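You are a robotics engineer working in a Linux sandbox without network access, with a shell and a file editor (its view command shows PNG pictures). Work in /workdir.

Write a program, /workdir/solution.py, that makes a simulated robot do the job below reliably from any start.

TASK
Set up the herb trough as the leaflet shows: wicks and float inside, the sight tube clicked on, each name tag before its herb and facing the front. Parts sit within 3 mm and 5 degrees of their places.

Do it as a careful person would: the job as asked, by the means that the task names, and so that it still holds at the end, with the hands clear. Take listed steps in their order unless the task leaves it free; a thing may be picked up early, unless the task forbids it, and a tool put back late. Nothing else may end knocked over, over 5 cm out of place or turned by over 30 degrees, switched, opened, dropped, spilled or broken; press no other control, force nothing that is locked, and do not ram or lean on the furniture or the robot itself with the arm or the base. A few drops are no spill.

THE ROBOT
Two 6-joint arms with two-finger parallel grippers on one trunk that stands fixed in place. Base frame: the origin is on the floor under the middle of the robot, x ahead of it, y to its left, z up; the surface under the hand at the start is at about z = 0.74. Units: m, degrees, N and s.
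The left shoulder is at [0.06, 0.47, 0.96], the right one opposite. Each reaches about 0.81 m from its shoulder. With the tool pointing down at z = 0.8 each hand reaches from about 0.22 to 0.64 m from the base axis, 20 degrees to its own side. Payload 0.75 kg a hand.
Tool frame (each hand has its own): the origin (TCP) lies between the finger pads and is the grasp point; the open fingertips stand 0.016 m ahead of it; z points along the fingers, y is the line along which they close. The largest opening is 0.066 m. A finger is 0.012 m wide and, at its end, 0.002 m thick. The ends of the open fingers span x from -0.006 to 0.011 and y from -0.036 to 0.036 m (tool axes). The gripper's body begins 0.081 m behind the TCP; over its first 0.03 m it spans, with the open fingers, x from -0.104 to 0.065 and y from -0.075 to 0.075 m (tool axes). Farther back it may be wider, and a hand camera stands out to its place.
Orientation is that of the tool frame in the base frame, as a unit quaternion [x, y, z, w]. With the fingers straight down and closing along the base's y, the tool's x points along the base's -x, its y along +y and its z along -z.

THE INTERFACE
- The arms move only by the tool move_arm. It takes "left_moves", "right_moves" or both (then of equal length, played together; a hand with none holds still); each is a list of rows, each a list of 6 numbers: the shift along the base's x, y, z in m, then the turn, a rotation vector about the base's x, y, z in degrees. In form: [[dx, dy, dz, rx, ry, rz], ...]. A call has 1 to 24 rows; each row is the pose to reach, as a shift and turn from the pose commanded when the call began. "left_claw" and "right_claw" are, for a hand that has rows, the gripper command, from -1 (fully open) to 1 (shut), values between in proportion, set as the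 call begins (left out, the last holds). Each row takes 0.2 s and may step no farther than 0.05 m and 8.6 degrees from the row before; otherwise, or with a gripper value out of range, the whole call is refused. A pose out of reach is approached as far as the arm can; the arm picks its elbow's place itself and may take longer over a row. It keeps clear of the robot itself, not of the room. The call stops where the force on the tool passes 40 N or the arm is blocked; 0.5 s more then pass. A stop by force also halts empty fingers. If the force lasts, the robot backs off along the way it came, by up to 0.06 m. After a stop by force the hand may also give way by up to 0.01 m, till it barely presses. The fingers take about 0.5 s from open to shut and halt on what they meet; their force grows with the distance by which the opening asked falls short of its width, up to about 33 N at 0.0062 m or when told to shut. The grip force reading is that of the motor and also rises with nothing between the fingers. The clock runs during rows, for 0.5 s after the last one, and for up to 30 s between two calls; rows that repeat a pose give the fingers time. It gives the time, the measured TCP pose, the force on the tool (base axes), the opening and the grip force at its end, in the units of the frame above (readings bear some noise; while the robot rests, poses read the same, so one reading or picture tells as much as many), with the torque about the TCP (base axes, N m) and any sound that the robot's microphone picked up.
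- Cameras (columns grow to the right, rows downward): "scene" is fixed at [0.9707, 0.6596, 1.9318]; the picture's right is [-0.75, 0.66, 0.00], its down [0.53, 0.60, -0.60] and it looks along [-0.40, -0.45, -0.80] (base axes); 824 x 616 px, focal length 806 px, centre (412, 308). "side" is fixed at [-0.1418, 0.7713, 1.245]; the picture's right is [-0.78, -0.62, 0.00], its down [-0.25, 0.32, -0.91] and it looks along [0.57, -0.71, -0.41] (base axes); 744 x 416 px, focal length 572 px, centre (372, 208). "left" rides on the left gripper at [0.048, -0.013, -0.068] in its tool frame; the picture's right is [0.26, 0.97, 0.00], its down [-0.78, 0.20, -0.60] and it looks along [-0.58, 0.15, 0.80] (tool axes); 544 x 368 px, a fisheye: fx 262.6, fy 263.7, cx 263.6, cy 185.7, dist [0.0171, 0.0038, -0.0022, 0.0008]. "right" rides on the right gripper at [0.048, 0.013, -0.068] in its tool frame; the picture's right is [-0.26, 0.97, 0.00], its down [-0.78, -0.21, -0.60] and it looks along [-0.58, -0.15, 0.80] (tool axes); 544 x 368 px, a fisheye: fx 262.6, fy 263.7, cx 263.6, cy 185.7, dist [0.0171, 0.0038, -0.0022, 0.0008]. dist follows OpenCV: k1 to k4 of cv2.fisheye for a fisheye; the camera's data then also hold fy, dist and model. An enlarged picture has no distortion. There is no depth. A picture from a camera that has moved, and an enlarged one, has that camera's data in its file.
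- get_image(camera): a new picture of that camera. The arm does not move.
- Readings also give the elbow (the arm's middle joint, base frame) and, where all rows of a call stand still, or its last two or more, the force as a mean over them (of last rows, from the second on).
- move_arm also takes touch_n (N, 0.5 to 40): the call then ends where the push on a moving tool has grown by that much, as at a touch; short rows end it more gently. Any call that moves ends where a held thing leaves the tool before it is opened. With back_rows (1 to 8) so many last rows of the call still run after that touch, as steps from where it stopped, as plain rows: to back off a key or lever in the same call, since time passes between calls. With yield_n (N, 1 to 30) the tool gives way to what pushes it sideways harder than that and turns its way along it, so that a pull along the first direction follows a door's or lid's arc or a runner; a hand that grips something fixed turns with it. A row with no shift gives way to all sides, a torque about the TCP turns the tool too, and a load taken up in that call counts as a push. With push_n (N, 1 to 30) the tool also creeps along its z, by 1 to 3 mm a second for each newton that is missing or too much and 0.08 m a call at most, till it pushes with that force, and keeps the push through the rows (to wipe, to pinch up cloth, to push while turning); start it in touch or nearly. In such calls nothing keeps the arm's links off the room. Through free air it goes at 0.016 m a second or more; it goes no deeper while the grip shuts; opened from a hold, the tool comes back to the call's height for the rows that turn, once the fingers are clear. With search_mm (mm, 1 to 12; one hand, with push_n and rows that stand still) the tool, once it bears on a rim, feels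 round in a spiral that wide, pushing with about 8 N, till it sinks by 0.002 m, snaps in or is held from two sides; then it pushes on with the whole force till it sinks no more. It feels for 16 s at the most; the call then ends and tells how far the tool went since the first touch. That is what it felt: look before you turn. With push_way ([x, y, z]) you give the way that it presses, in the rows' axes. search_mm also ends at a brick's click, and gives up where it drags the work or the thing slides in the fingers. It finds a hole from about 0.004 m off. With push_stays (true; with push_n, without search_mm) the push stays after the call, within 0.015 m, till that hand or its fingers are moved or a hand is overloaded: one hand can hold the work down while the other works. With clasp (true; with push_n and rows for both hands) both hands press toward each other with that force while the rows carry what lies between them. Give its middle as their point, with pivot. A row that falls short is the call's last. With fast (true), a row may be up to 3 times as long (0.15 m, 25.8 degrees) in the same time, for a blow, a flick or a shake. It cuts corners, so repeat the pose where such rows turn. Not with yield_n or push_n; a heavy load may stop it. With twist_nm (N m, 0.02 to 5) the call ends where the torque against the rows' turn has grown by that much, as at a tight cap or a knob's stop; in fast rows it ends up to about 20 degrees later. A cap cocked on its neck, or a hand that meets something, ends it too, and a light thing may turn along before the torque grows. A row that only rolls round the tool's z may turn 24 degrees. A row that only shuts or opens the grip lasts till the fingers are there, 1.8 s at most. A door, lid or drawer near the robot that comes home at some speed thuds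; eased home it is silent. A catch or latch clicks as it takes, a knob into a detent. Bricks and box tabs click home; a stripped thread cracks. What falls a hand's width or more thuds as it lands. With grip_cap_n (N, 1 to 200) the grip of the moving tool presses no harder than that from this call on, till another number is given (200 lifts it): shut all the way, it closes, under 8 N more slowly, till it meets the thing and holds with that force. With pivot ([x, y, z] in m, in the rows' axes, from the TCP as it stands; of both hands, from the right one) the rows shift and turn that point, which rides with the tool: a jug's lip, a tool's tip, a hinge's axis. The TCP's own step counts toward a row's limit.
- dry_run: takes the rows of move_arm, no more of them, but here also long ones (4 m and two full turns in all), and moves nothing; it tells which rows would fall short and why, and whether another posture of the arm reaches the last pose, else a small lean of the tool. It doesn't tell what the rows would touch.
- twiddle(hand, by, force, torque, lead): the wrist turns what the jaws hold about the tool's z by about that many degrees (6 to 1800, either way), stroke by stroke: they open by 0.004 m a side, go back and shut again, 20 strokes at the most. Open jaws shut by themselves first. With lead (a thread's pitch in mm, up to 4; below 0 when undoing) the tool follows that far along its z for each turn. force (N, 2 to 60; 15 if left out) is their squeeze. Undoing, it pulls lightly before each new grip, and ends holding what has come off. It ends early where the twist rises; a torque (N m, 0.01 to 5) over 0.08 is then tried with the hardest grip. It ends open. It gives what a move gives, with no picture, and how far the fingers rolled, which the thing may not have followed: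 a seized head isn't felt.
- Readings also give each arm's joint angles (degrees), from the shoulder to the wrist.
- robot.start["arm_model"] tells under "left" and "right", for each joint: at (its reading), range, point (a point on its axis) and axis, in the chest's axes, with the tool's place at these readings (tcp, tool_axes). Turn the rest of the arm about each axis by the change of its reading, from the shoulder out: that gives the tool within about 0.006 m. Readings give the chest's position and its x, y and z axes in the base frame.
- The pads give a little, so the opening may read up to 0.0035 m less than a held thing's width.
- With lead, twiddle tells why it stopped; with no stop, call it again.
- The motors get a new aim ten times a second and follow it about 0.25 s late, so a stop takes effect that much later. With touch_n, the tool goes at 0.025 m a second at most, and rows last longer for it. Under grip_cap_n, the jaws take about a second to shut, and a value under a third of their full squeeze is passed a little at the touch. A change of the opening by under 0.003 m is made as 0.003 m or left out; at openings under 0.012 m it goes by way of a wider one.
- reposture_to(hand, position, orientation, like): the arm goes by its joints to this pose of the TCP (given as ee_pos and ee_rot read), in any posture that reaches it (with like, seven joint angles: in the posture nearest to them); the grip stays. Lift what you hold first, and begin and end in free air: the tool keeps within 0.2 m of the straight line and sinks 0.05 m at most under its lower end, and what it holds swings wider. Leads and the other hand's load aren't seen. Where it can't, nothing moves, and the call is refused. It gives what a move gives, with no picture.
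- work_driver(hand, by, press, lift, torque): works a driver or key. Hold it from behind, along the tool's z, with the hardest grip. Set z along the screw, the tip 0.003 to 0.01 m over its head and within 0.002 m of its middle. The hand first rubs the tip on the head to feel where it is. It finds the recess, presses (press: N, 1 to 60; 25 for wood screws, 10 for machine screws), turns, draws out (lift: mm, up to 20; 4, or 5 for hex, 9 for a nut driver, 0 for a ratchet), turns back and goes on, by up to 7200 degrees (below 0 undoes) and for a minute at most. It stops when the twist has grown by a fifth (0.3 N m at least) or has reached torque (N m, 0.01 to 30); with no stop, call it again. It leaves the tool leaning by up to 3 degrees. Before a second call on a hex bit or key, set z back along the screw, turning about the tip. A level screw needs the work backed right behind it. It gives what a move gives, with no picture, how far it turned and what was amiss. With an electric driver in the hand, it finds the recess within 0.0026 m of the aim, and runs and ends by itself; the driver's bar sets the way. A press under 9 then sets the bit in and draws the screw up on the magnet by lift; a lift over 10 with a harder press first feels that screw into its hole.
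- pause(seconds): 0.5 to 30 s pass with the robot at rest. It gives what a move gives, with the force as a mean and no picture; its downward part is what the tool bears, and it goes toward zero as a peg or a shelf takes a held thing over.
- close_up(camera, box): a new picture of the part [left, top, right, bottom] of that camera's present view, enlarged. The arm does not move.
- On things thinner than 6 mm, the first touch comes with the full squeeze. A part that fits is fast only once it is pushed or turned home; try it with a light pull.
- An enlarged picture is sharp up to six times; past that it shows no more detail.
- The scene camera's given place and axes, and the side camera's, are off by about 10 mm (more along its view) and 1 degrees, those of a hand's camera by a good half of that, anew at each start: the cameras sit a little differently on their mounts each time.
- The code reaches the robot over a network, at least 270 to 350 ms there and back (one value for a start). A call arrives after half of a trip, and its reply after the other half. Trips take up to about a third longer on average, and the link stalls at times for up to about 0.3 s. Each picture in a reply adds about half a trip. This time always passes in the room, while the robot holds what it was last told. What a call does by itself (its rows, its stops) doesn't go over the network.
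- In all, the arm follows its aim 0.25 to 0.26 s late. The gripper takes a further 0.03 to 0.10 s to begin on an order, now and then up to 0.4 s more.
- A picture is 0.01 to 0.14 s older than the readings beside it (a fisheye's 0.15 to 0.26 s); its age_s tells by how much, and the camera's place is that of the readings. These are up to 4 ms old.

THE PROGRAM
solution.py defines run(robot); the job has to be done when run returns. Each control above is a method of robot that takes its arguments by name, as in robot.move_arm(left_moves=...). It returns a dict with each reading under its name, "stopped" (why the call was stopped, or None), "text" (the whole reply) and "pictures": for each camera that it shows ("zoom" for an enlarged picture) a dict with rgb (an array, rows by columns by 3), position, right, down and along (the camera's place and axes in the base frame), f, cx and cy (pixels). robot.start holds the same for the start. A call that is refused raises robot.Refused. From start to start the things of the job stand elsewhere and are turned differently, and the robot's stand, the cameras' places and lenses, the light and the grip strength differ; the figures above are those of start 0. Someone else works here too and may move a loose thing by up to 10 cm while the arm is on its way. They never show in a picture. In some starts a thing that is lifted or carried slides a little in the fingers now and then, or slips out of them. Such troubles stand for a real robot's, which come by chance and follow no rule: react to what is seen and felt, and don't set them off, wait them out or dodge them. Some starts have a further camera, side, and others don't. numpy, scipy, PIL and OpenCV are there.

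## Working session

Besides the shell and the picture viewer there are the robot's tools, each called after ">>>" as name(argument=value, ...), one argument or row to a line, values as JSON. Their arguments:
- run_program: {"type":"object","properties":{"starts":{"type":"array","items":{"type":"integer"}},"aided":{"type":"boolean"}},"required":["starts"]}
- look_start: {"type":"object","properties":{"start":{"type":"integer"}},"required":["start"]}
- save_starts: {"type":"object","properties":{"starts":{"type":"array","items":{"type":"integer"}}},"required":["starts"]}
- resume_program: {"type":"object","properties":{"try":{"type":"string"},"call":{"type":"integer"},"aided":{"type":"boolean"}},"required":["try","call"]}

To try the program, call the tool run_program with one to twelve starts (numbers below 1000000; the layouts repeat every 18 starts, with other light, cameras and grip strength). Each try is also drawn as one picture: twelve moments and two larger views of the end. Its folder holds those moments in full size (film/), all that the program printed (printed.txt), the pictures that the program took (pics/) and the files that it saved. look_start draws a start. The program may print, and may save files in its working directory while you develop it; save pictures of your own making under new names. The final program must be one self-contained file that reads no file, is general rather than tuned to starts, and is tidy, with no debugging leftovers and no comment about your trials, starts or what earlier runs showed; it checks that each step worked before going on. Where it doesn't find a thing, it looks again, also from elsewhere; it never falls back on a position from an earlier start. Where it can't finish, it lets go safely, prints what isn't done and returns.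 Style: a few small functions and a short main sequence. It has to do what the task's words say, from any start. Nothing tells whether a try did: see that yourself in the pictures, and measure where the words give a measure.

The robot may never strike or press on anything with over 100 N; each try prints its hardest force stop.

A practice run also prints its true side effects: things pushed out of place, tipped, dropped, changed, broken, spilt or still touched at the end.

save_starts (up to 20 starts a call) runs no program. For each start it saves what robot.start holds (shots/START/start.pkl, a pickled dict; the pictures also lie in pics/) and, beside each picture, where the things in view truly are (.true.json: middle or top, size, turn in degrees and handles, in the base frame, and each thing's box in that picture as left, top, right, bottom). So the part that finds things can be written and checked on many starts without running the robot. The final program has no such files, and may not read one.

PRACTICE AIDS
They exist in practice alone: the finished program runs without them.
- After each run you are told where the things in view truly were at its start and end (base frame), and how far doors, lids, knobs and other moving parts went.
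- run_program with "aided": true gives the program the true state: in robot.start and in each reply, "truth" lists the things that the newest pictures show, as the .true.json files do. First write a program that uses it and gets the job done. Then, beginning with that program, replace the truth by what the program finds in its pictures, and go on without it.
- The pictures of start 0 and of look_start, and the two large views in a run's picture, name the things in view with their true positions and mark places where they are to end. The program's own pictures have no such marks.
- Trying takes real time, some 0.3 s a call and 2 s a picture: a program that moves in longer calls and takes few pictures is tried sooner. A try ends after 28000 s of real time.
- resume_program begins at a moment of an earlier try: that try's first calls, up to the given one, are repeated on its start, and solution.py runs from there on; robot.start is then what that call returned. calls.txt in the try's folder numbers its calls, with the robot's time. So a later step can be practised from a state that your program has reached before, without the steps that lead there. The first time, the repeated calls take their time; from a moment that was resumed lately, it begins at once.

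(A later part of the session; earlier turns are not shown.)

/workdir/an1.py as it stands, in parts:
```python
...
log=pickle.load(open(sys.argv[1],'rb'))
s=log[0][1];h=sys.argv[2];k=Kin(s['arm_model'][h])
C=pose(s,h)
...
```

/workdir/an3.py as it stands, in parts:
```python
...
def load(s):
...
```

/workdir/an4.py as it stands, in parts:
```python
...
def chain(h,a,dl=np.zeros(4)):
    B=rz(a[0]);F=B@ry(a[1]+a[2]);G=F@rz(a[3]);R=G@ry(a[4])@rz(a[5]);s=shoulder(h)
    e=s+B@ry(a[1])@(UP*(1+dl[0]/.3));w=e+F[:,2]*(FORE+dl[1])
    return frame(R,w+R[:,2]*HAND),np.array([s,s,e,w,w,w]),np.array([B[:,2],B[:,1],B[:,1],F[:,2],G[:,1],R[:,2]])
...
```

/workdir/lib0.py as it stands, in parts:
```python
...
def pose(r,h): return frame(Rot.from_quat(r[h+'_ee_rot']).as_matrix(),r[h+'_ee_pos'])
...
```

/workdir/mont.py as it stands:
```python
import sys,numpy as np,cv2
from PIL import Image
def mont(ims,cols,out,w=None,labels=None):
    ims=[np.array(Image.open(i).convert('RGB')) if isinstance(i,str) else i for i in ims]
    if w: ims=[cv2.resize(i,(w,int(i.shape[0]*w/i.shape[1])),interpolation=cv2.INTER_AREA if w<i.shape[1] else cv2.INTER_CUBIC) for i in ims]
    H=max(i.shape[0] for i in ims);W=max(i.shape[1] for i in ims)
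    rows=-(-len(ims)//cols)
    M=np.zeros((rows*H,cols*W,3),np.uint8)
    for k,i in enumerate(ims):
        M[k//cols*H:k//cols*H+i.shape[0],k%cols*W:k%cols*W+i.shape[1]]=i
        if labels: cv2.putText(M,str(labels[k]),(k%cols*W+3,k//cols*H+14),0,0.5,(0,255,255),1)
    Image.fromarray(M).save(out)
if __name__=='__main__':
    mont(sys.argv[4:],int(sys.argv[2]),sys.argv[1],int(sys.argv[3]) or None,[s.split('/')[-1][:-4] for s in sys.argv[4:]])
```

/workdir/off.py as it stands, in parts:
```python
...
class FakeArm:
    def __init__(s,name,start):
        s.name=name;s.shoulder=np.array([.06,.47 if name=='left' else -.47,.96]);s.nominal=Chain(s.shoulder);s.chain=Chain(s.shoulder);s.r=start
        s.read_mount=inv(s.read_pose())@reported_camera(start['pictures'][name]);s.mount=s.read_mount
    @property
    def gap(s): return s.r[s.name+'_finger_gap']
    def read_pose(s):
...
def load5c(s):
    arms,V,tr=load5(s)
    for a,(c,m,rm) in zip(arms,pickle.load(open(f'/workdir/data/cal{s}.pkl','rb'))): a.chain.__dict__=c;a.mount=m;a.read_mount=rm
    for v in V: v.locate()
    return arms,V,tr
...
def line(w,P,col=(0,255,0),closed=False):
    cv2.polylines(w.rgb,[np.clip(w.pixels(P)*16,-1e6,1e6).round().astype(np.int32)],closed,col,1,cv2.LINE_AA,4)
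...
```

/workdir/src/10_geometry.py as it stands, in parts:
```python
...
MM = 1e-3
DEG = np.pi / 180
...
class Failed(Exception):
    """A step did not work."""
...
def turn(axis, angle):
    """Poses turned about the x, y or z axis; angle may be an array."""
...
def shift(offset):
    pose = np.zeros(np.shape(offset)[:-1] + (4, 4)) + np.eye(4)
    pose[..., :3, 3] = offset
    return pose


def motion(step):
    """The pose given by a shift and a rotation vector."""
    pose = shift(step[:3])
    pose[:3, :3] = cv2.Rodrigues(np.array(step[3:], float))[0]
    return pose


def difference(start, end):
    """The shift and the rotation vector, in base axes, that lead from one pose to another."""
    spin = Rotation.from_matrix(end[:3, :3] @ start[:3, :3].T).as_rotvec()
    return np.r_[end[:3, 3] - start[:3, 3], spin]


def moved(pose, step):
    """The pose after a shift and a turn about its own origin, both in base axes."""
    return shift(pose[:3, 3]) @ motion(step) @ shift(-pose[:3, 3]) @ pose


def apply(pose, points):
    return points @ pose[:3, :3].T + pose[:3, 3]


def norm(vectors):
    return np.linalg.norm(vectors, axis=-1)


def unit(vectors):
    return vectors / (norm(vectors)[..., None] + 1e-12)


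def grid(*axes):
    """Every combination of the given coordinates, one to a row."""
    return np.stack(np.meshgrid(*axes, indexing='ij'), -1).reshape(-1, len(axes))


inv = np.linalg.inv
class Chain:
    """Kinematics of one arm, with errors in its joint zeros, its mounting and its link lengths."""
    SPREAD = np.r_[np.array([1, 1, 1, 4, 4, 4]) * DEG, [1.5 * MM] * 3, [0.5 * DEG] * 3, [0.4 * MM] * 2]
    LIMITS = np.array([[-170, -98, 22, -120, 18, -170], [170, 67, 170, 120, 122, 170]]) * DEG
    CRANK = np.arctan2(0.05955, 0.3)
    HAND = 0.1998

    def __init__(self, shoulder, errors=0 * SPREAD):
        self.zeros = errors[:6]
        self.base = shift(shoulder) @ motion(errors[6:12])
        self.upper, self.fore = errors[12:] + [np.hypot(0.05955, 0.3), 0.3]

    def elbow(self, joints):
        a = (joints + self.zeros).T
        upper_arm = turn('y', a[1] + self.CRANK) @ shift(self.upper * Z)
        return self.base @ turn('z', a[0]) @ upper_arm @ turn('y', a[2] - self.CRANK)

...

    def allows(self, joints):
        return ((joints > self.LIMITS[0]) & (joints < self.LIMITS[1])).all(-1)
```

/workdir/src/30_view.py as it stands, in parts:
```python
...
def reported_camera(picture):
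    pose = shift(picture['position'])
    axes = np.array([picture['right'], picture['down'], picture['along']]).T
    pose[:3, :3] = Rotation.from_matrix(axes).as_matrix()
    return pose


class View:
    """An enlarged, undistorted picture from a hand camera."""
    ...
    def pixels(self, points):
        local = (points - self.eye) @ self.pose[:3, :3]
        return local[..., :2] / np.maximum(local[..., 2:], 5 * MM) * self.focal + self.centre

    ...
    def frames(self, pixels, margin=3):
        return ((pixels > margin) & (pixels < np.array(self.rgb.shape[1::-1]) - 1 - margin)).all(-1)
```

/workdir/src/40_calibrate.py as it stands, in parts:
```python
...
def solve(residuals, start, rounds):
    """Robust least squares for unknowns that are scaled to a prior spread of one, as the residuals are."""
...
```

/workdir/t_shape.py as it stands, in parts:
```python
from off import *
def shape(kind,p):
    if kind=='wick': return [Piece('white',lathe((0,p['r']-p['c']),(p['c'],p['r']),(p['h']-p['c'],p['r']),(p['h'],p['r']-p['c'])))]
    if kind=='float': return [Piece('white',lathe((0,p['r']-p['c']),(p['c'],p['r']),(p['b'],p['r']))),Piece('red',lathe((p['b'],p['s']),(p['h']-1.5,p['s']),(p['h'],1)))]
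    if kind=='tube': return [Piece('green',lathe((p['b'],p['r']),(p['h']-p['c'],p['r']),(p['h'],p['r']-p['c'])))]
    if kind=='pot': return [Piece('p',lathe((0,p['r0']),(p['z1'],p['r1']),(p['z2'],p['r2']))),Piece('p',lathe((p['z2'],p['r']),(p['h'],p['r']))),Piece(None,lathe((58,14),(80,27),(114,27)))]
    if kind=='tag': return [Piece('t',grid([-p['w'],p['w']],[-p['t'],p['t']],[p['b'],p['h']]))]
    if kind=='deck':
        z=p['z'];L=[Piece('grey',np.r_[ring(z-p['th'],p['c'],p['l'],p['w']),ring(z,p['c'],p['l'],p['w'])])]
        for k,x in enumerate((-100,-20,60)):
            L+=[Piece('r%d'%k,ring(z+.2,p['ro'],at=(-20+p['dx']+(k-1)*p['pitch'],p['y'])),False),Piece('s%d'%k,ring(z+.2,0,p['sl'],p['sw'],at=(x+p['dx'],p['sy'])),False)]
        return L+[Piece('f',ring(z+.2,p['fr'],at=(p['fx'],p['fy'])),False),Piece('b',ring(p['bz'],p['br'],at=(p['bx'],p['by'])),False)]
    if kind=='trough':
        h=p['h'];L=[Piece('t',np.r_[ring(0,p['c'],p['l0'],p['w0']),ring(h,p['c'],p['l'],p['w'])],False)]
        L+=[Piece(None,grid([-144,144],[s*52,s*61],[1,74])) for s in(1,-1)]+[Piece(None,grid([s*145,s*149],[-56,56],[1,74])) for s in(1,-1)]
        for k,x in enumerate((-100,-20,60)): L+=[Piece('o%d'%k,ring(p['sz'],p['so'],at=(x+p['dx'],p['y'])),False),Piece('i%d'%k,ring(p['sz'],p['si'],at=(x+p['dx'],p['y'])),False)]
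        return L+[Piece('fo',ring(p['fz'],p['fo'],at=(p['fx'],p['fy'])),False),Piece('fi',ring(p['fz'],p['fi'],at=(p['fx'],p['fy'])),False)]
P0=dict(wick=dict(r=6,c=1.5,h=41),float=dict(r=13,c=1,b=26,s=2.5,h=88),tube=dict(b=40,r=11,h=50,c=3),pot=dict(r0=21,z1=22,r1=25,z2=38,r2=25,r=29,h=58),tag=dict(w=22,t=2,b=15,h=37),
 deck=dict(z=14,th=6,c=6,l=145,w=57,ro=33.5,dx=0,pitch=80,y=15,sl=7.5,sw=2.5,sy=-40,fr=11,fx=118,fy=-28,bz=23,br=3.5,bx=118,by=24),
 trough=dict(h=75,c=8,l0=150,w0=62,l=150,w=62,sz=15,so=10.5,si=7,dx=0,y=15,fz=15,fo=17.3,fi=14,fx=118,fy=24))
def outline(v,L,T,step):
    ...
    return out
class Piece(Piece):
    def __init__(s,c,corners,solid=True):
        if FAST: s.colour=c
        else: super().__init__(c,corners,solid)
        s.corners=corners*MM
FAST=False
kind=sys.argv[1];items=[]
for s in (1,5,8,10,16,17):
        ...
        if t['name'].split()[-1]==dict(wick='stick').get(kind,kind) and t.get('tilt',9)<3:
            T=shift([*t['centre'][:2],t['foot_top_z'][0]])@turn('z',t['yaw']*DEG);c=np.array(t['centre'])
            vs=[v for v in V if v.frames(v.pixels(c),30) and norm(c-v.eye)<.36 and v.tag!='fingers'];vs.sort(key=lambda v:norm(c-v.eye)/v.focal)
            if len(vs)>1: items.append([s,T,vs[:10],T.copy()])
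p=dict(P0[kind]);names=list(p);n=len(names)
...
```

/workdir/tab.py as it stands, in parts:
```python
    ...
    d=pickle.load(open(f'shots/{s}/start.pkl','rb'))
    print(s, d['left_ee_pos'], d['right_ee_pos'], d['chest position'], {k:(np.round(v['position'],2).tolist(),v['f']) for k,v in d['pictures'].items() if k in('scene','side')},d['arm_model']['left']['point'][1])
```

View /workdir/v/a.png

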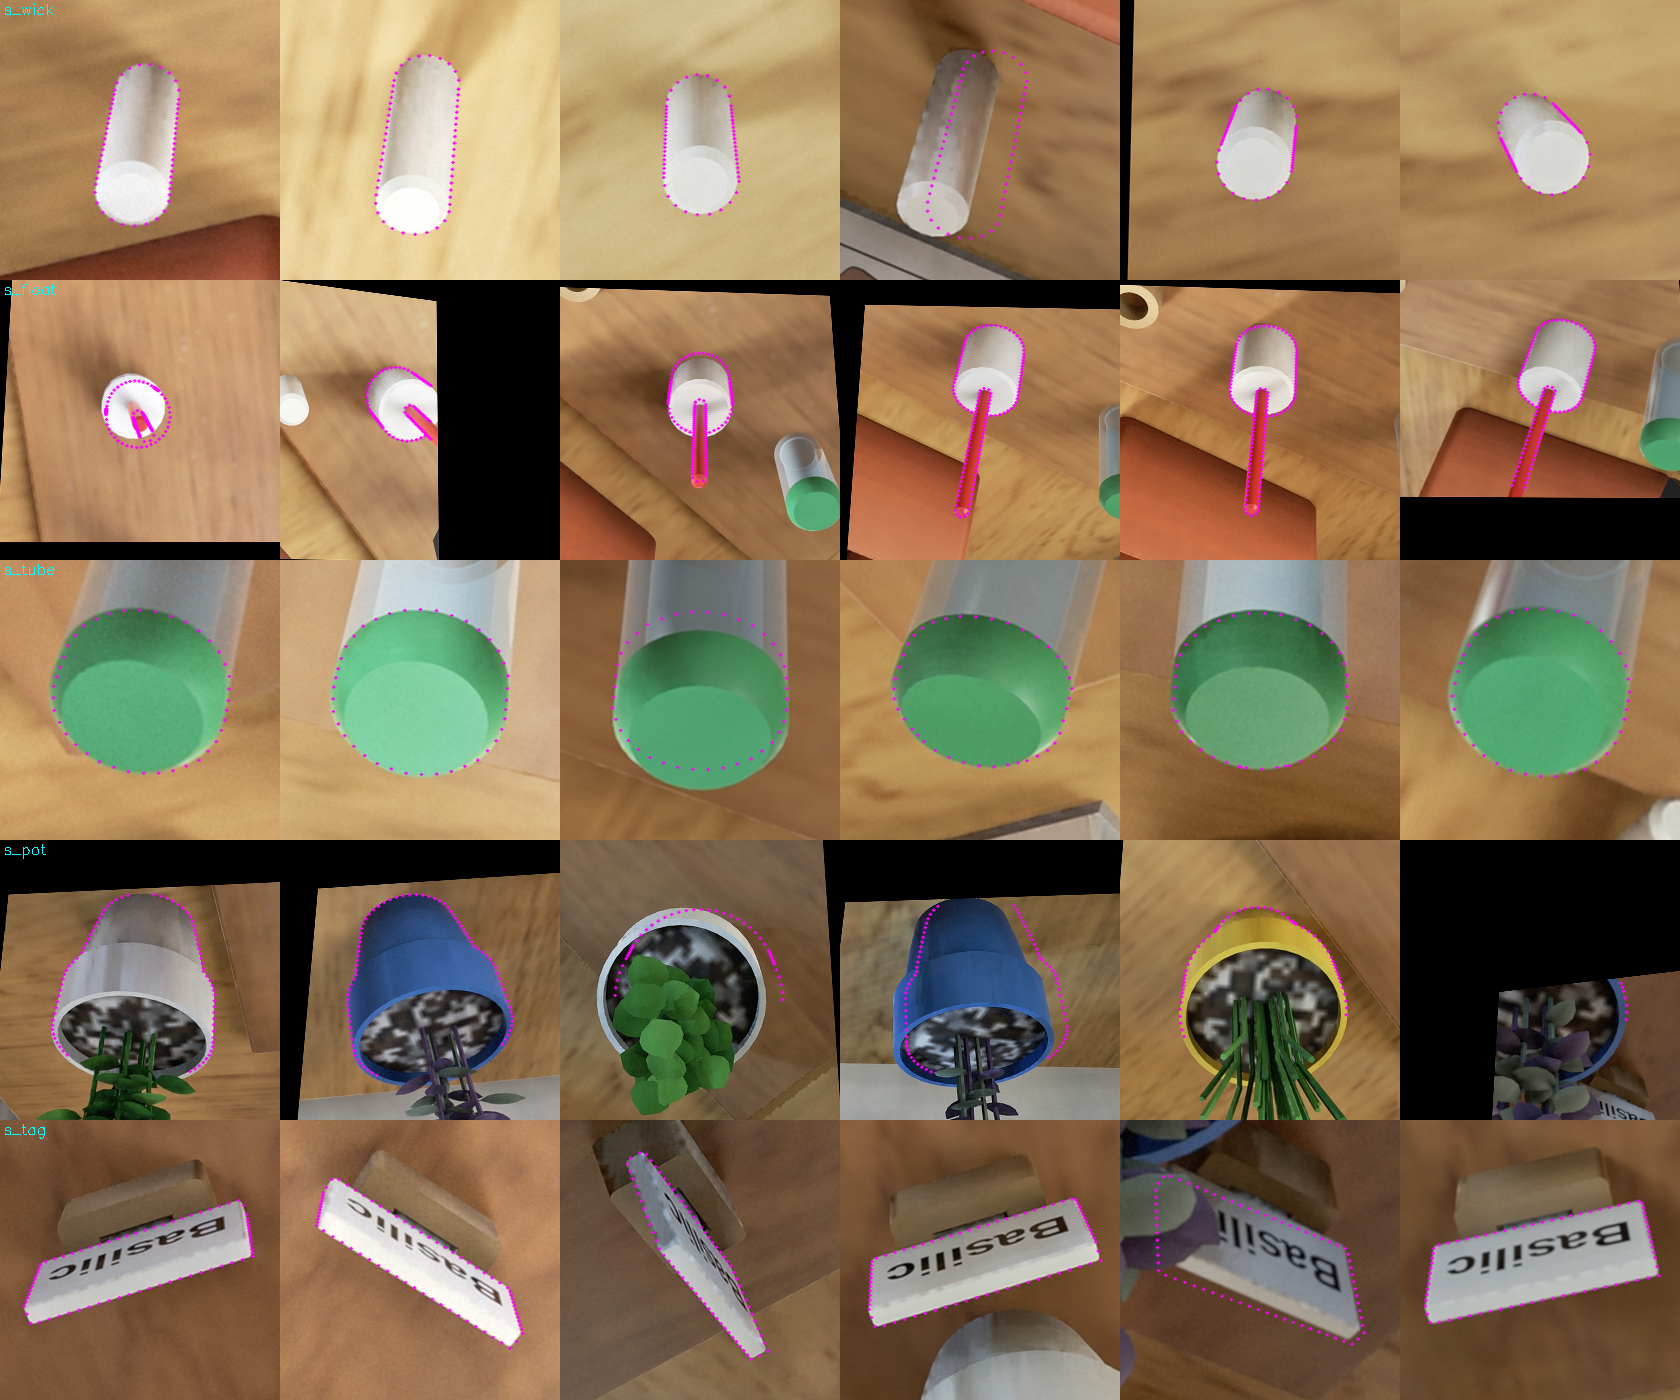

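```bash
cd /workdir; python3 - <<'E'
s=open('t_shape.py').read()
s=s.replace("pot=dict(r0=21,z1=22,r1=25,z2=38,r2=25,r=29,h=58)","pot=dict(r0=20,z1=22.5,r1=24.7,z2=36,r2=25,r=29,h=56)").replace("b=15,h=37","b=13,h=37").replace("b=26,s","b=28,s").replace("b=40,r=11","b=42,r=11")
s=s.replace("c=np.array(t['centre'])","c=np.array(t['centre']);T=G0[s]@T")
s=s.replace("kind=sys.argv[1]","G0=pickle.load(open('data/gauge.pkl','rb'));kind=sys.argv[1]")
s=s.replace("if len(vs)>1: items.append([s,T,vs[:10],T.copy()])","if len(vs)>1: items.append([s,T,vs[:10],T.copy()]);NM.append(t['name'])").replace("items=[]","items=[];NM=[]")
s+="pickle.dump([(s,nm,T,inv(G0[s])@T0) for (s,T,_,T0),nm in zip(items,NM)],open(f'data/fit_{kind}.pkl','wb'))\n"
open('t_shape.py','w').write(s)
from off import *
pickle.dump({s:shift(np.r_[g,0]*MM) for s,g in {1:(-2,0),5:(-2.3,-.3),8:(-.5,-2),10:(2,2.5),16:(-.5,-2.5),17:(.5,2)}.items()},open('data/gauge.pkl','wb'))
E
cat > t_gauge.py <<'E'
from off import *
F=sum([pickle.load(open(f,'rb')) for f in sorted(glob.glob('data/fit_*.pkl'))],[]);G={}
for s in (1,5,8,10,16,17):
    a=np.array([T0[:3,3] for k,_,T,T0 in F if k==s]);b=np.array([T[:3,3] for k,_,T,T0 in F if k==s])
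    g=lambda x:motion([x[0]*.02,x[1]*.02,0,0,0,x[2]*.02]);r=lambda x:((apply(g(x),a)-b)[:,:2]/MM).ravel()*3
    x=solve(r,np.zeros(3),8);G[s]=g(x);print(s,x*20,' '.join('%s(%.1f,%.1f)'%(n[:2]+n[-2:],*e) for n,e in zip([n for k,n,_,_ in F if k==s],r(x).reshape(-1,2)/3)))
pickle.dump(G,open('data/gauge.pkl','wb'))
E
for i in 1 2; do (for k in wick float tube deck; do python3 t_shape.py $k 530; done) > /tmp/o 2>&1 & (for k in pot tag trough; do python3 t_shape.py $k 530; done) >/tmp/o2; wait; python3 t_gauge.py > /tmp/o3; done; grep -h med /tmp/o /tmp/o2; cat /tmp/o3
```

```text
wick 16 {'r': 6.1, 'c': 1.6, 'h': 41.3} med 0.15
float 6 {'r': 13.0, 'c': 1.7, 'b': 28.8, 's': 2.2, 'h': 88.8} med 0.15
tube 6 {'b': 42.0, 'r': 11.1, 'h': 50.5, 'c': 2.9} med 0.22
deck 6 {'z': 14.9, 'th': 6.9, 'c': 7.0, 'l': 144.7, 'w': 56.9, 'ro': 33.7, 'dx': 0.1, 'pitch': 80.0, 'y': 14.2, 'sl': 7.3, 'sw': 2.1, 'sy': -39.9, 'fr': 10.9, 'fx': 117.2, 'fy': -27.9, 'bz': 22.5, 'br': 2.9, 'bx': 118.0, 'by': 22.3} med 0.22
pot 13 {'r0': 20.1, 'z1': 21.8, 'r1': 24.4, 'z2': 36.1, 'r2': 26.0, 'r': 29.4, 'h': 55.5} med 0.22
tag 18 {'w': 21.9, 't': 2.0, 'b': 13.1, 'h': 36.8} med 0.15
trough 6 {'h': 74.1, 'c': 6.4, 'l0': 149.8, 'w0': 60.9, 'l': 149.7, 'w': 61.7, 'sz': 16.7, 'so': 10.8, 'si': 6.3, 'dx': -0.2, 'y': 14.1, 'fz': 17.3, 'fo': 17.4, 'fi': 13.7, 'fx': 117.6, 'fy': 23.3} med 0.30
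1 [-3.97 -3.12  7.47] trck(0.8,-0.1) gaat(0.1,0.2) baot(0.2,0.7) chot(-0.3,-0.3) saot(-0.2,0.2) baag(-0.1,0.2) chag(-0.0,0.0) saag(0.2,-0.0) hegh(0.2,-0.0) sibe(-0.2,-0.3) wick(-0.1,-0.2) wick(-0.2,-0.1)
5 [-2.72  1.02 -2.72] trck(0.2,-0.2) gaat(-0.5,0.0) chot(0.0,-0.0) baag(0.5,-0.5) chag(-0.0,-0.5) saag(-0.3,-0.5) hegh(-0.2,0.7) sibe(-0.3,0.2) wick(0.3,0.1) wick(0.1,0.2) wick(0.2,0.6)
8 [  0.78   0.11 -10.89] trck(-0.0,0.0) gaat(-0.2,-0.2) baot(-0.0,0.4) chot(0.1,0.6) saot(0.5,0.9) baag(-0.4,-0.4) chag(-0.6,0.2) saag(0.3,0.1) hegh(0.2,-0.3) sibe(-0.1,-0.1) wick(0.1,-0.1) wick(0.4,-0.4) wick(-0.6,-0.0)
10 [2.94 1.63 3.01] trck(0.0,-0.0) gaat(0.2,0.0) baot(-0.1,-0.0) chot(0.9,0.3) saot(-0.1,0.5) baag(0.5,0.1) chag(0.2,-0.2) saag(-0.3,-0.4) hegh(-0.5,0.0) sibe(0.2,-0.1) wick(0.1,0.4) wick(-0.3,-0.3) wick(-0.4,-0.1)
16 [-1.97  0.25 -5.93] trck(0.0,0.0) gaat(-0.1,0.0) saot(-0.3,-0.6) baag(0.6,0.0) chag(0.1,-1.0) saag(0.1,0.2) hegh(-0.2,-0.1) sibe(-0.1,-0.0) wick(0.5,0.7) wick(-0.1,0.4) wick(-0.1,-0.1)
17 [ 1.18 -0.26  4.24] trck(0.0,-0.2) gaat(-0.5,-0.1) baot(-0.4,0.4) chot(0.4,-0.1) baag(-0.2,0.5) chag(-0.1,-0.1) saag(-0.0,0.4) hegh(0.2,0.0) sibe(0.0,-0.3) wick(0.3,0.0) wick(0.2,-0.2)
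```

```bash
cd /workdir; cat > t_col.py <<'E'
from off import *
src=open('t_shape.py').read();exec(src[src.index('def shape'):src.index('class Piece')])
F=sum([pickle.load(open(f,'rb')) for f in sorted(glob.glob('data/fit_*.pkl'))],[])
S={}
def chroma(c): l=np.log(c.astype(np.float32)+8);return np.stack([l[...,0]-l[...,1],l[...,1]-l[...,2],l.max(-1)],-1)
for s in (1,5,8,10,16,17):
    arms,V,tr=load5c(s)
    for arm in arms:
        vs=[v for v in V if v.arm is arm];tb=[]
        for v in vs:
            c=chroma(cv2.blur(v.rgb,(3,3)));v.c=c
            P=grid(np.arange(.28,.62,.01),np.arange(-.15,.1,.01),[TABLE]);u=v.pixels(P);u=u[v.frames(u)].astype(int);x=c[u[:,1],u[:,0]];x=x[(x[:,1]>.25)&(x[:,0]<x[:,1])]
            if len(x)>100: tb.append(np.median(x,0));v.tb=x
            else: v.tb=x[:0]
        tb=np.array(tb);wh=[]
        for v in vs:
            S.setdefault('table',[]).append(v.tb[::3])
            for k,n,T,_ in F:
                if k!=s: continue
                kind=dict(stick='wick').get(n.split()[-1],n.split()[-1]);L=shape(kind,P0[kind])
                if norm(T[:3,3]-v.eye)>.36: continue
                for j,_,_,_,N,u,W in outline(v,L,T,3*MM):
                    col=L[j].colour
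                    if kind in('pot','tag'): col=dict(b='white',c='yellow',s='blue')[n[0]]+' '+kind
                    elif kind=='trough': col='clay' if col=='t' else None
                    elif kind=='deck': col=dict(grey='grey',r0='white ring',r1='yellow ring',r2='blue ring').get(col)
                    if not col or not len(u): continue
                    sc=(v.focal/((W-v.eye)@v.pose[:3,2])*MM)[:,None];p=(u-N*sc*1.8);p=p[v.frames(p)].round().astype(int);x=v.c[p[:,1],p[:,0]];S.setdefault(col,[]).append(x)
                    if col.startswith('white'): wh.append(x)
                    if kind in('tag','float'): p=(u+N*sc*6);p=p[v.frames(p)].round().astype(int);S.setdefault('board',[]).append(v.c[p[:,1],p[:,0]])
        print(s,arm.name,tb.mean(0),tb.std(0),'white',np.median(np.concatenate(wh),0))
ims=[]
for k in sorted(S):
    x=np.concatenate(S[k]);H=np.histogram2d(-x[:,1],x[:,0],[np.linspace(-2.2,.9,311),np.linspace(-1.3,1.7,301)])[0];H=cv2.GaussianBlur(H,(0,0),1)
    im=np.repeat((255-255*(H/H.max())**.4).astype(np.uint8)[...,None],3,2)
    for t in np.arange(-2,2.1,.5):
        c=(255,0,0) if t==0 else (200,200,255);a=int(130+t*100);b=int(220-t*100);cv2.line(im,(a,0),(a,310),c);cv2.line(im,(0,b),(300,b),c)
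    cv2.putText(im,k,(4,14),0,.5,(0,0,0));ims.append(im)
mont(ims,5,'v/a.png');pickle.dump(S,open('data/col.pkl','wb'))
E
python3 t_col.py
```

```text
1 left [0.34 0.51 5.09] [0.02 0.03 0.09] white [0.   0.   5.53]
1 right [0.31 0.53 4.93] [0.06 0.05 0.11] white [0.02 0.01 5.06]
5 left [0.22 0.48 5.3 ] [0.04 0.05 0.07] white [0.   0.02 5.47]
5 right [0.24 0.5  5.43] [0.05 0.03 0.04] white [0.02 0.01 5.44]
8 left [0.3  0.52 5.09] [0.04 0.04 0.22] white [0.04 0.04 5.39]
8 right [0.24 0.45 5.15] [0.02 0.04 0.16] white [0.   0.02 5.23]
10 left [0.3  0.47 5.02] [0.02 0.04 0.08] white [0.01 0.02 5.34]
10 right [0.3  0.52 5.04] [0.02 0.01 0.05] white [0.02 0.07 5.06]
16 left [0.28 0.53 5.11] [0.05 0.05 0.25] white [0.03 0.05 5.44]
16 right [0.28 0.54 5.05] [0.04 0.03 0.15] white [0.04 0.05 5.  ]
17 left [0.23 0.47 5.23] [0.03 0.04 0.07] white [-0.    0.02  5.41]
17 right [0.25 0.49 5.11] [0.02 0.03 0.05] white [-0.01  0.02  5.16]
```

View /workdir/v/a.png

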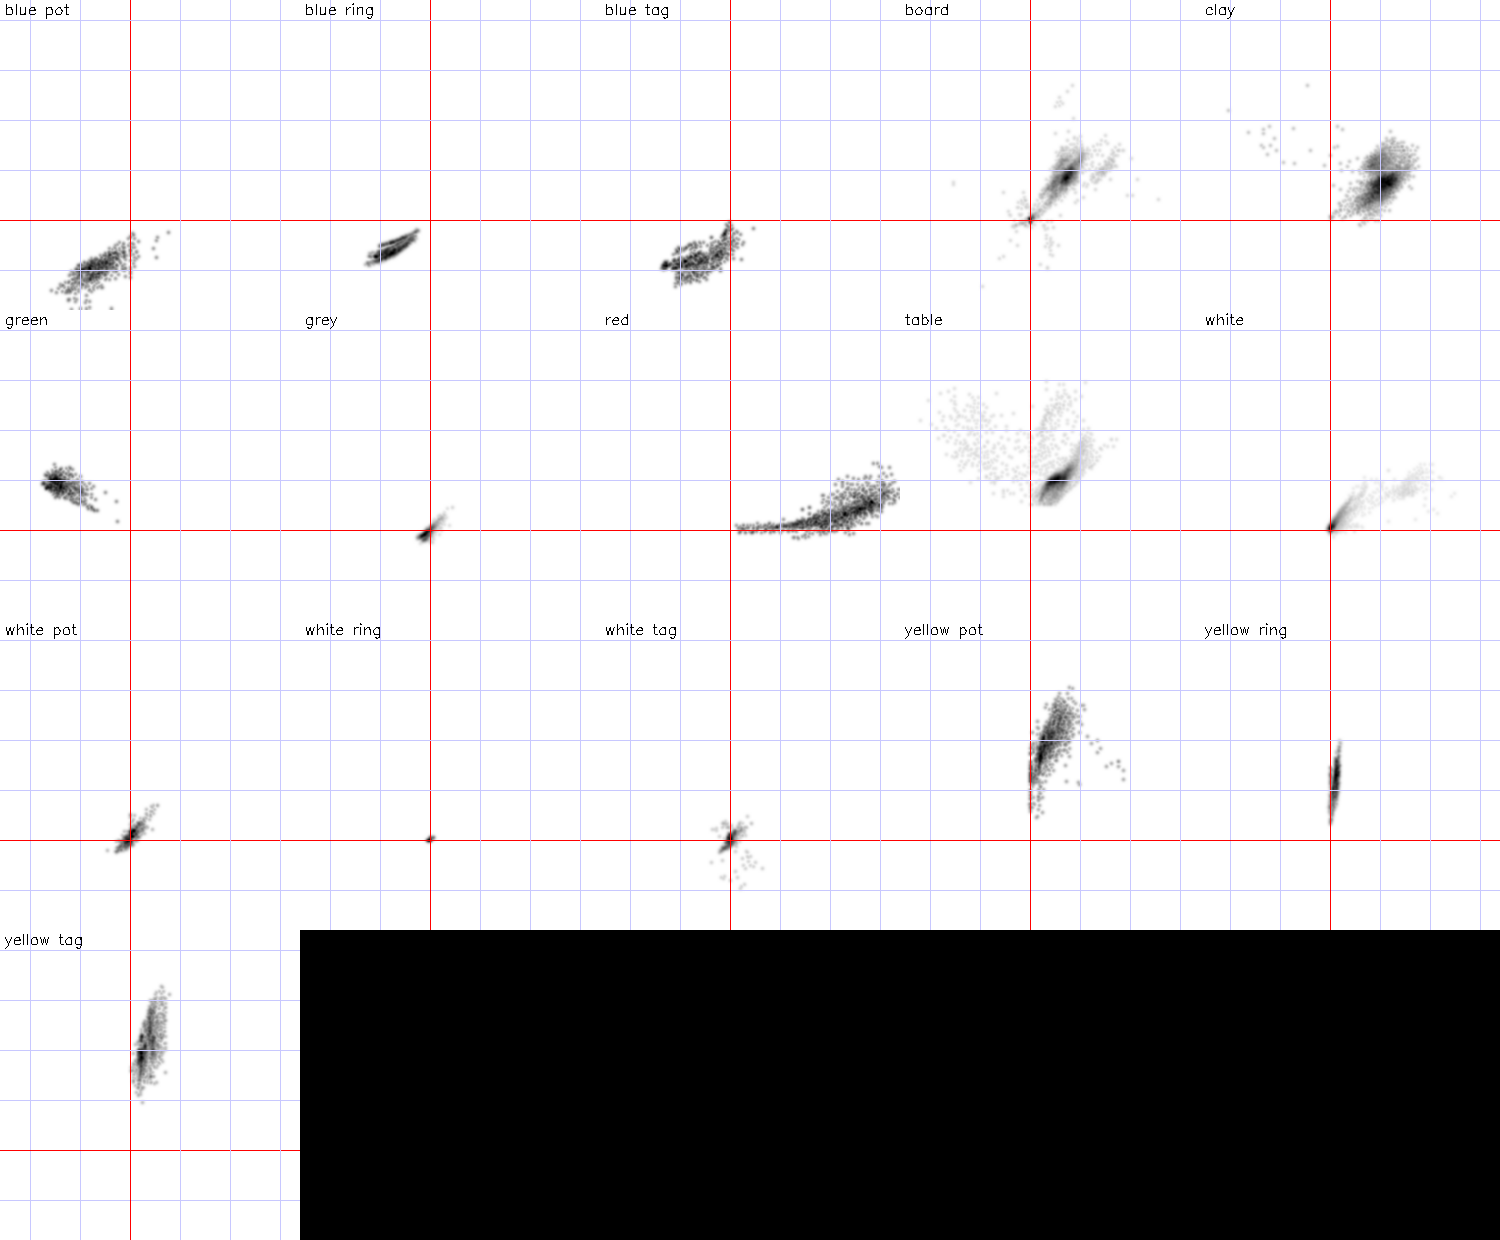

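```bash
cd /workdir; cat > src/35_arm.py <<'E'


# ---------------------------------------------------------------- moving an arm

WIDEST = 0.066


class Arm:
    """One arm. Its commands lead the wanted joint angles by what weight and friction take away."""
    FRICTION = np.array([0.17, 0.62, 0.47, 0.12, 0.10, 0.30]) * DEG
    SOFTNESS = np.array([0.165, 0.165, 0.165, 0.55, 0.55, 0.55]) * DEG  # for each N m

    def __init__(self, robot, name):
        self.robot, self.name, self.reading = robot, name, robot.start
        self.side = 1 if name == 'left' else -1
        self.shoulder = np.add(robot.start['arm_model'][name]['point'][1], robot.start['chest position'])
        self.nominal = self.chain = Chain(self.shoulder)
        self.lens = robot.start['pictures'][name]
        self.read_mount = self.mount = inv(self.read_pose()) @ reported_camera(self.lens)
        self.command = shift(self.nominal.tool(self.joints + self.sag(self.joints))[:3, 3]) @ turn('y', np.pi)
        self.lead = np.array([-self.FRICTION, self.FRICTION])

    def read_pose(self):
        pose = shift(self.reading[self.name + '_ee_pos'])
        pose[:3, :3] = Rotation.from_quat(self.reading[self.name + '_ee_rot']).as_matrix()
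        return pose

    @property
    def joints(self):
        return self.nominal.joints(self.read_pose())

    @property
    def tool(self):
        return self.chain.tool(self.joints)

    @property
    def gap(self):
        return self.reading[self.name + '_finger_gap']

    def posture(self, x, y, z, heading, lean):
        """Joint angles for a tool pose given for the left arm (angles in degrees), mirrored for the right one."""
        pose = shift([x, self.side * y, z]) @ turn('z', self.side * heading * DEG) @ turn('y', np.pi - lean * DEG)
        return self.chain.joints(pose)

    def sag(self, joints, push=0):
        """How far each joint gives under the arm's weight while the tool pushes down with that force."""
        nudged = joints + 1e-4 * np.eye(7, 6)
        tool = self.nominal.tool(nudged)
        energy = 8.9 * self.nominal.elbow(nudged)[:, 2, 3] + 10.8 * tool[:, 2] @ [-0.007, 0, -0.139, 1]
        energy -= push * tool[:, 2, 3]
        return self.SOFTNESS * (energy[:6] - energy[6]) / 1e-4

    def send(self, poses, **options):
        for first in range(0, len(poses), 24):
            batch = poses[first:first + 24]
            rows = [(difference(self.command, pose) / [1, 1, 1, DEG, DEG, DEG]).tolist() for pose in batch]
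            self.reading = self.robot.move_arm(**{self.name + '_moves': rows}, **options)
            self.command = batch[-1]
            if self.reading['stopped'] or 'out of reach' in self.reading['text']:
                self.command = self.nominal.tool(self.joints + self.sag(self.joints))
                raise Failed(f"the {self.name} arm was stopped: {self.reading['stopped'] or 'out of reach'}")

    def follow(self, path, speed=0.18, push=0, gap=None):
        """Moves through a list of joint angles, and ends pushing down with the given force."""
        aims, before, way = [], self.joints, np.zeros(6)
        for joints in path:
            if abs(joints - before).max() > 0:
                way = np.clip((joints - before) / (0.06 * DEG), -1, 1) ** 3
            lead = self.lead.mean(0) + way * (self.lead[1] - self.lead[0]) / 2
            between = self.subdivide(before, joints, speed * 0.2)
            aims += [step + self.sag(step) + lead for step in between]
            before = joints
        aims += [joints + self.sag(joints, force) + lead for force in np.linspace(0, push, 2 + int(push / 3))[1:]]
        aims = [self.nominal.joints(self.command)] + aims
        poses = self.nominal.tool(np.concatenate([self.subdivide(a, b, 0.048, 8.4) for a, b in zip(aims, aims[1:])]))
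        self.send(poses, **({} if gap is None else {self.name + '_claw': 1 - 2 * gap / WIDEST}))
        return way

    def subdivide(self, start, end, length, degrees=7):
        for count in itertools.count(1):
            steps = np.linspace(start, end, count + 1)
            change = np.diff(self.nominal.tool(steps), axis=0)
            turned = np.linalg.norm(change[:, :3, :3], axis=(1, 2)).max() / np.sqrt(2)
            if norm(change[:, :3, 3]).max() < length and turned < degrees * DEG:
                return steps[1:]

    def glide(self, path, **options):
        """Follows a path through free air, and learns from where it ends how far each joint trails."""
        way = self.follow(path, **options)
        self.lead += 0.7 * np.clip(path[-1] - self.joints, -DEG, DEG) * [way < -0.9, way > 0.9]
        half = np.clip((self.lead[1] - self.lead[0]) / 2, 0.5 * self.FRICTION, 1.3 * self.FRICTION + 0.1 * DEG)
        self.lead = self.lead.mean(0) + [-half, half]

    def line(self, goal):
        """Joint angles along the straight way from here to a tool pose."""
        start = self.tool
        step = difference(start, goal)
        shares = np.linspace(0, 1, 2 + int(norm(step[:3]) / 0.02))[1:]
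        path = self.chain.joints(np.array([moved(start, share * step) for share in shares]))
        if not self.chain.allows(path, slack=5 * DEG).all():
            raise Failed(f'the {self.name} arm does not reach there')
        return path

    def settle(self, goal, point, across=0.4 * MM, upward=1.2 * MM):
        """Brings a point that rides with the tool to its place; the wrist, having least friction, does the last bit."""
        tolerance = np.array([across, across, upward, 1.2 * DEG, 1.2 * DEG, 1.2 * DEG])

        def error(joints):
            return difference(self.chain.tool(joints) @ shift(point), goal @ shift(point)) / tolerance

        for _ in range(7):
            now = self.joints
            if abs(error(now)).max() < 1:
                break
            wrist = now + np.r_[0, 0, 0, solve(lambda x: 3 * error(now + np.r_[0, 0, 0, x * DEG]), np.zeros(3), 2) * DEG]
            self.glide([wrist if abs(error(wrist)).max() < 0.9 else self.chain.joints(goal)])

    def set_gap(self, gap):
        self.send([self.command] * 4, **{self.name + '_claw': 1 - 2 * gap / WIDEST})

    def look(self, points=None):
        """An enlarged picture round some points, or a wide one."""
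        centre, half = np.array([self.lens['cx'], 0]), 175
        if points is not None:
            local = apply(inv(self.tool @ self.mount), points)
            pixels = unit(local[:, :2]) * np.arccos(unit(local)[:, 2:]) * self.lens['f']
            pixels = np.clip(pixels + [self.lens['cx'], self.lens['cy']], 0, self.lens['rgb'].shape[1::-1])
            centre, half = (pixels.min(0) + pixels.max(0)) / 2, np.clip(np.ptp(pixels, axis=0).max() / 2 + 15, 50, half)
        centre = np.clip(centre, half, np.array(self.lens['rgb'].shape[1::-1]) - half)
        box = np.r_[centre - half, centre + half].astype(int).tolist()
        return View(self, self.robot.close_up(camera=self.name, box=box)['pictures']['zoom'])
E
python3 - <<'E'
s=open('/workdir/src/10_geometry.py').read()
s=s.replace("[[-170, -98, 22, -120, 18, -170], [170, 67, 170, 120, 122, 170]]","[[-165, -95, 25, -120, 20, -163], [165, 66, 168, 120, 119, 163]]")
s=s.replace('''    def allows(self, joints):
        return ((joints > self.LIMITS[0]) & (joints < self.LIMITS[1])).all(-1)''','''    def allows(self, joints, slack=0):
        return ((joints > self.LIMITS[0] - slack) & (joints < self.LIMITS[1] + slack)).all(-1)''')
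open('/workdir/src/10_geometry.py','w').write(s)
E
cat > rec.py <<'E'
# dev only: records every call of a run so that it can be replayed offline
import pickle,time,cv2,numpy as np
class Rec:
    def __init__(s,robot):
        s._r=robot;s.start=robot.start;s.Refused=robot.Refused;s.f=open('rec.pkl','wb');s.n=0;s.put('start',{},robot.start);s.t=0
    def put(s,name,k,r):
        r=dict(r);r['pictures']={c:{**p,'rgb':cv2.imencode('.png',p['rgb'],[cv2.IMWRITE_PNG_COMPRESSION,1])[1] if name=='start' else None} for c,p in r.get('pictures',{}).items()}
        pickle.dump((name,k,r),s.f);s.f.flush()
    def __getattr__(s,name):
        def call(**k):
            r=getattr(s._r,name)(**k);s.n+=1;s.put(name,k,r);s.t=r.get('time_s',s.t);s.last=r;return r
        return call
def records(d):
    f=open(d+'/rec.pkl','rb');L=[]
    try:
        while True: L.append(pickle.load(f))
    except (EOFError,pickle.UnpicklingError): return L
class End(BaseException): pass
class Replay:
    class Refused(Exception): pass
    def __init__(s,d):
        s.d=d;s.L=records(d);s.n=0;s.start=s.L[0][2];s.t=0
        for p in s.start['pictures'].values(): p['rgb']=cv2.imdecode(p['rgb'],1)
    def get(s,n):
        r=dict(s.L[n][2]);r['pictures']={c:{**p,'rgb':cv2.imread(f'{s.d}/pics/{n:03d}_{c}.png')[...,::-1].copy()} for c,p in r['pictures'].items()};return r
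    def __getattr__(s,name):
        def call(**k):
            s.n+=1
            if s.n>=len(s.L) or s.L[s.n][0]!=name: raise End(s.n)
            r=s.get(s.n);s.t=r.get('time_s',s.t);s.last=r;return r
        return call
E
cat > build.py <<'E'
import glob,sys
s=''.join(open(f).read() for f in sorted(glob.glob('/workdir/src/[0-9]*.py')))
for d in sys.argv[1:]: s+='\n\n'+open(d).read()
open('/workdir/solution.py','w').write(s);compile(s,'solution.py','exec');print(s.count('\n'),'lines')
E
cat > dev_survey.py <<'E'
import sys; sys.path.insert(0,'/workdir')
from rec import Rec
REST = (0.28, 0.40, 1.02, 0, 0)
SURVEY = [(0.27, 0.42, 1.02, 20, -12), (0.40, 0.40, 1.02, 55, 3), (0.55, 0.42, 1.01, 20, 0), (0.44, 0.34, 0.96, -30, -15),
          (0.57, 0.28, 1.00, -20, 8), (0.40, 0.22, 0.96, 25, 15), (0.27, 0.22, 1.02, -40, -15), (0.27, 0.04, 1.00, -15, -8),
          (0.38, 0.02, 0.95, -95, 20), (0.44, 0.06, 1.00, 0, 15), (0.55, 0.06, 0.97, -45, 28), (0.58, 0.16, 1.00, -80, 15)]
def run(robot):
    robot=Rec(robot);arms=[Arm(robot,n) for n in('left','right')]
    for a in arms: a.glide([a.posture(*REST)],gap=WIDEST)
    for a in arms:
        E=[]
        for p in SURVEY:
            q=a.posture(*p);a.glide([q]);a.look();E.append(q-a.joints)
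        print(a.name,(np.std(E,0)/DEG).round(2),end=' ')
        for p in ((0.5,0.05,0.92,-45,30),(0.4,0.3,0.92,-10,0)):
            G=a.chain.tool(a.posture(*p));a.glide([a.chain.joints(shift(.05*Z)@G)]);a.glide(a.line(G));n=robot.n;a.settle(G,.03*Z);n=robot.n-n
            e=difference(a.tool@shift(.03*Z),G@shift(.03*Z));H=shift(-.02*Z)@a.tool;a.follow(a.line(H),speed=.03)
            print(n,(e[:3]/MM).round(1),(difference(a.tool@shift(.03*Z),H@shift(.03*Z))[:3]/MM).round(1),end=' ')
        print()
        a.glide([a.posture(*REST)])
E
python3 build.py dev_survey.py; python3 - <<'E'
from off import *
exec(open('dev_survey.py').read())
class R: start=pickle.load(open('shots/0/start.pkl','rb'))
a=Arm(R,'right');print(a.shoulder,a.sag(a.joints)/DEG,a.command)
for p in SURVEY+[REST]: q=a.posture(*p);print(q/DEG,a.chain.allows(q))
E
df -h /workdir | tail -1
```

```text
466 lines
[ 0.06 -0.47  0.96] [ 0.   -0.79 -0.54 -0.03 -0.03  0.  ] [[-1.    0.    0.    0.35]
 [ 0.    1.    0.   -0.23]
 [-0.    0.   -1.    1.09]
 [ 0.    0.    0.    1.  ]]
[  8.2  -19.62 118.66   5.64  91.56  27.83] True
[ 13.25  -2.54 100.74  -2.82  80.69  68.68] True
[ 5.84 27.85 59.78 -0.   92.36 25.84] True
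[20.16 20.36 82.65 -2.54 91.78 -9.59] True
[20.47 34.05 51.62 -0.07 86.33  0.47] True
[ 42.85  10.65  96.98 -15.06  67.33  73.07] True
[48.62  4.05 94.01  2.24 96.77  8.6 ] True
[61.56 28.96 60.24  5.83 96.29 46.92] True
[ 49.53  31.14  68.12  15.34  67.18 -49.76] True
[ 51.32  36.57  48.16 -11.69  85.85  51.21] True
[39.06 42.2  47.    3.13 62.96 -6.68] True
[ 26.89  56.64  11.23  12.25 102.7  -49.42] False
[ 17.67 -23.8  121.22  -0.    82.59  17.67] True
/dev/vda        252G  2.1G   80G   3% /
```

```bash
cd /workdir; sed -i 's/(0.58, 0.16, 1.00, -80, 15)\]/(0.55, 0.13, 1.00, -80, 27),\n          (0.52, 0.26, 0.95, 50, 35), (0.52, 0.36, 0.94, -10, 40)]/' dev_survey.py; python3 build.py dev_survey.py; python3 - <<'E'
from off import *
exec(open('dev_survey.py').read())
class R: start=pickle.load(open('shots/0/start.pkl','rb'))
a=Arm(R,'right')
for p in SURVEY[-3:]: q=a.posture(*p);print(q/DEG,a.chain.allows(q))
E
```

```text
467 lines
[ 27.87  39.73  45.42  21.47  78.32 -53.44] True
[ 37.63  29.23  76.05 -36.17  76.19  97.01] True
[ 14.75   5.99 116.03  -9.75  18.32  12.9 ] False
```

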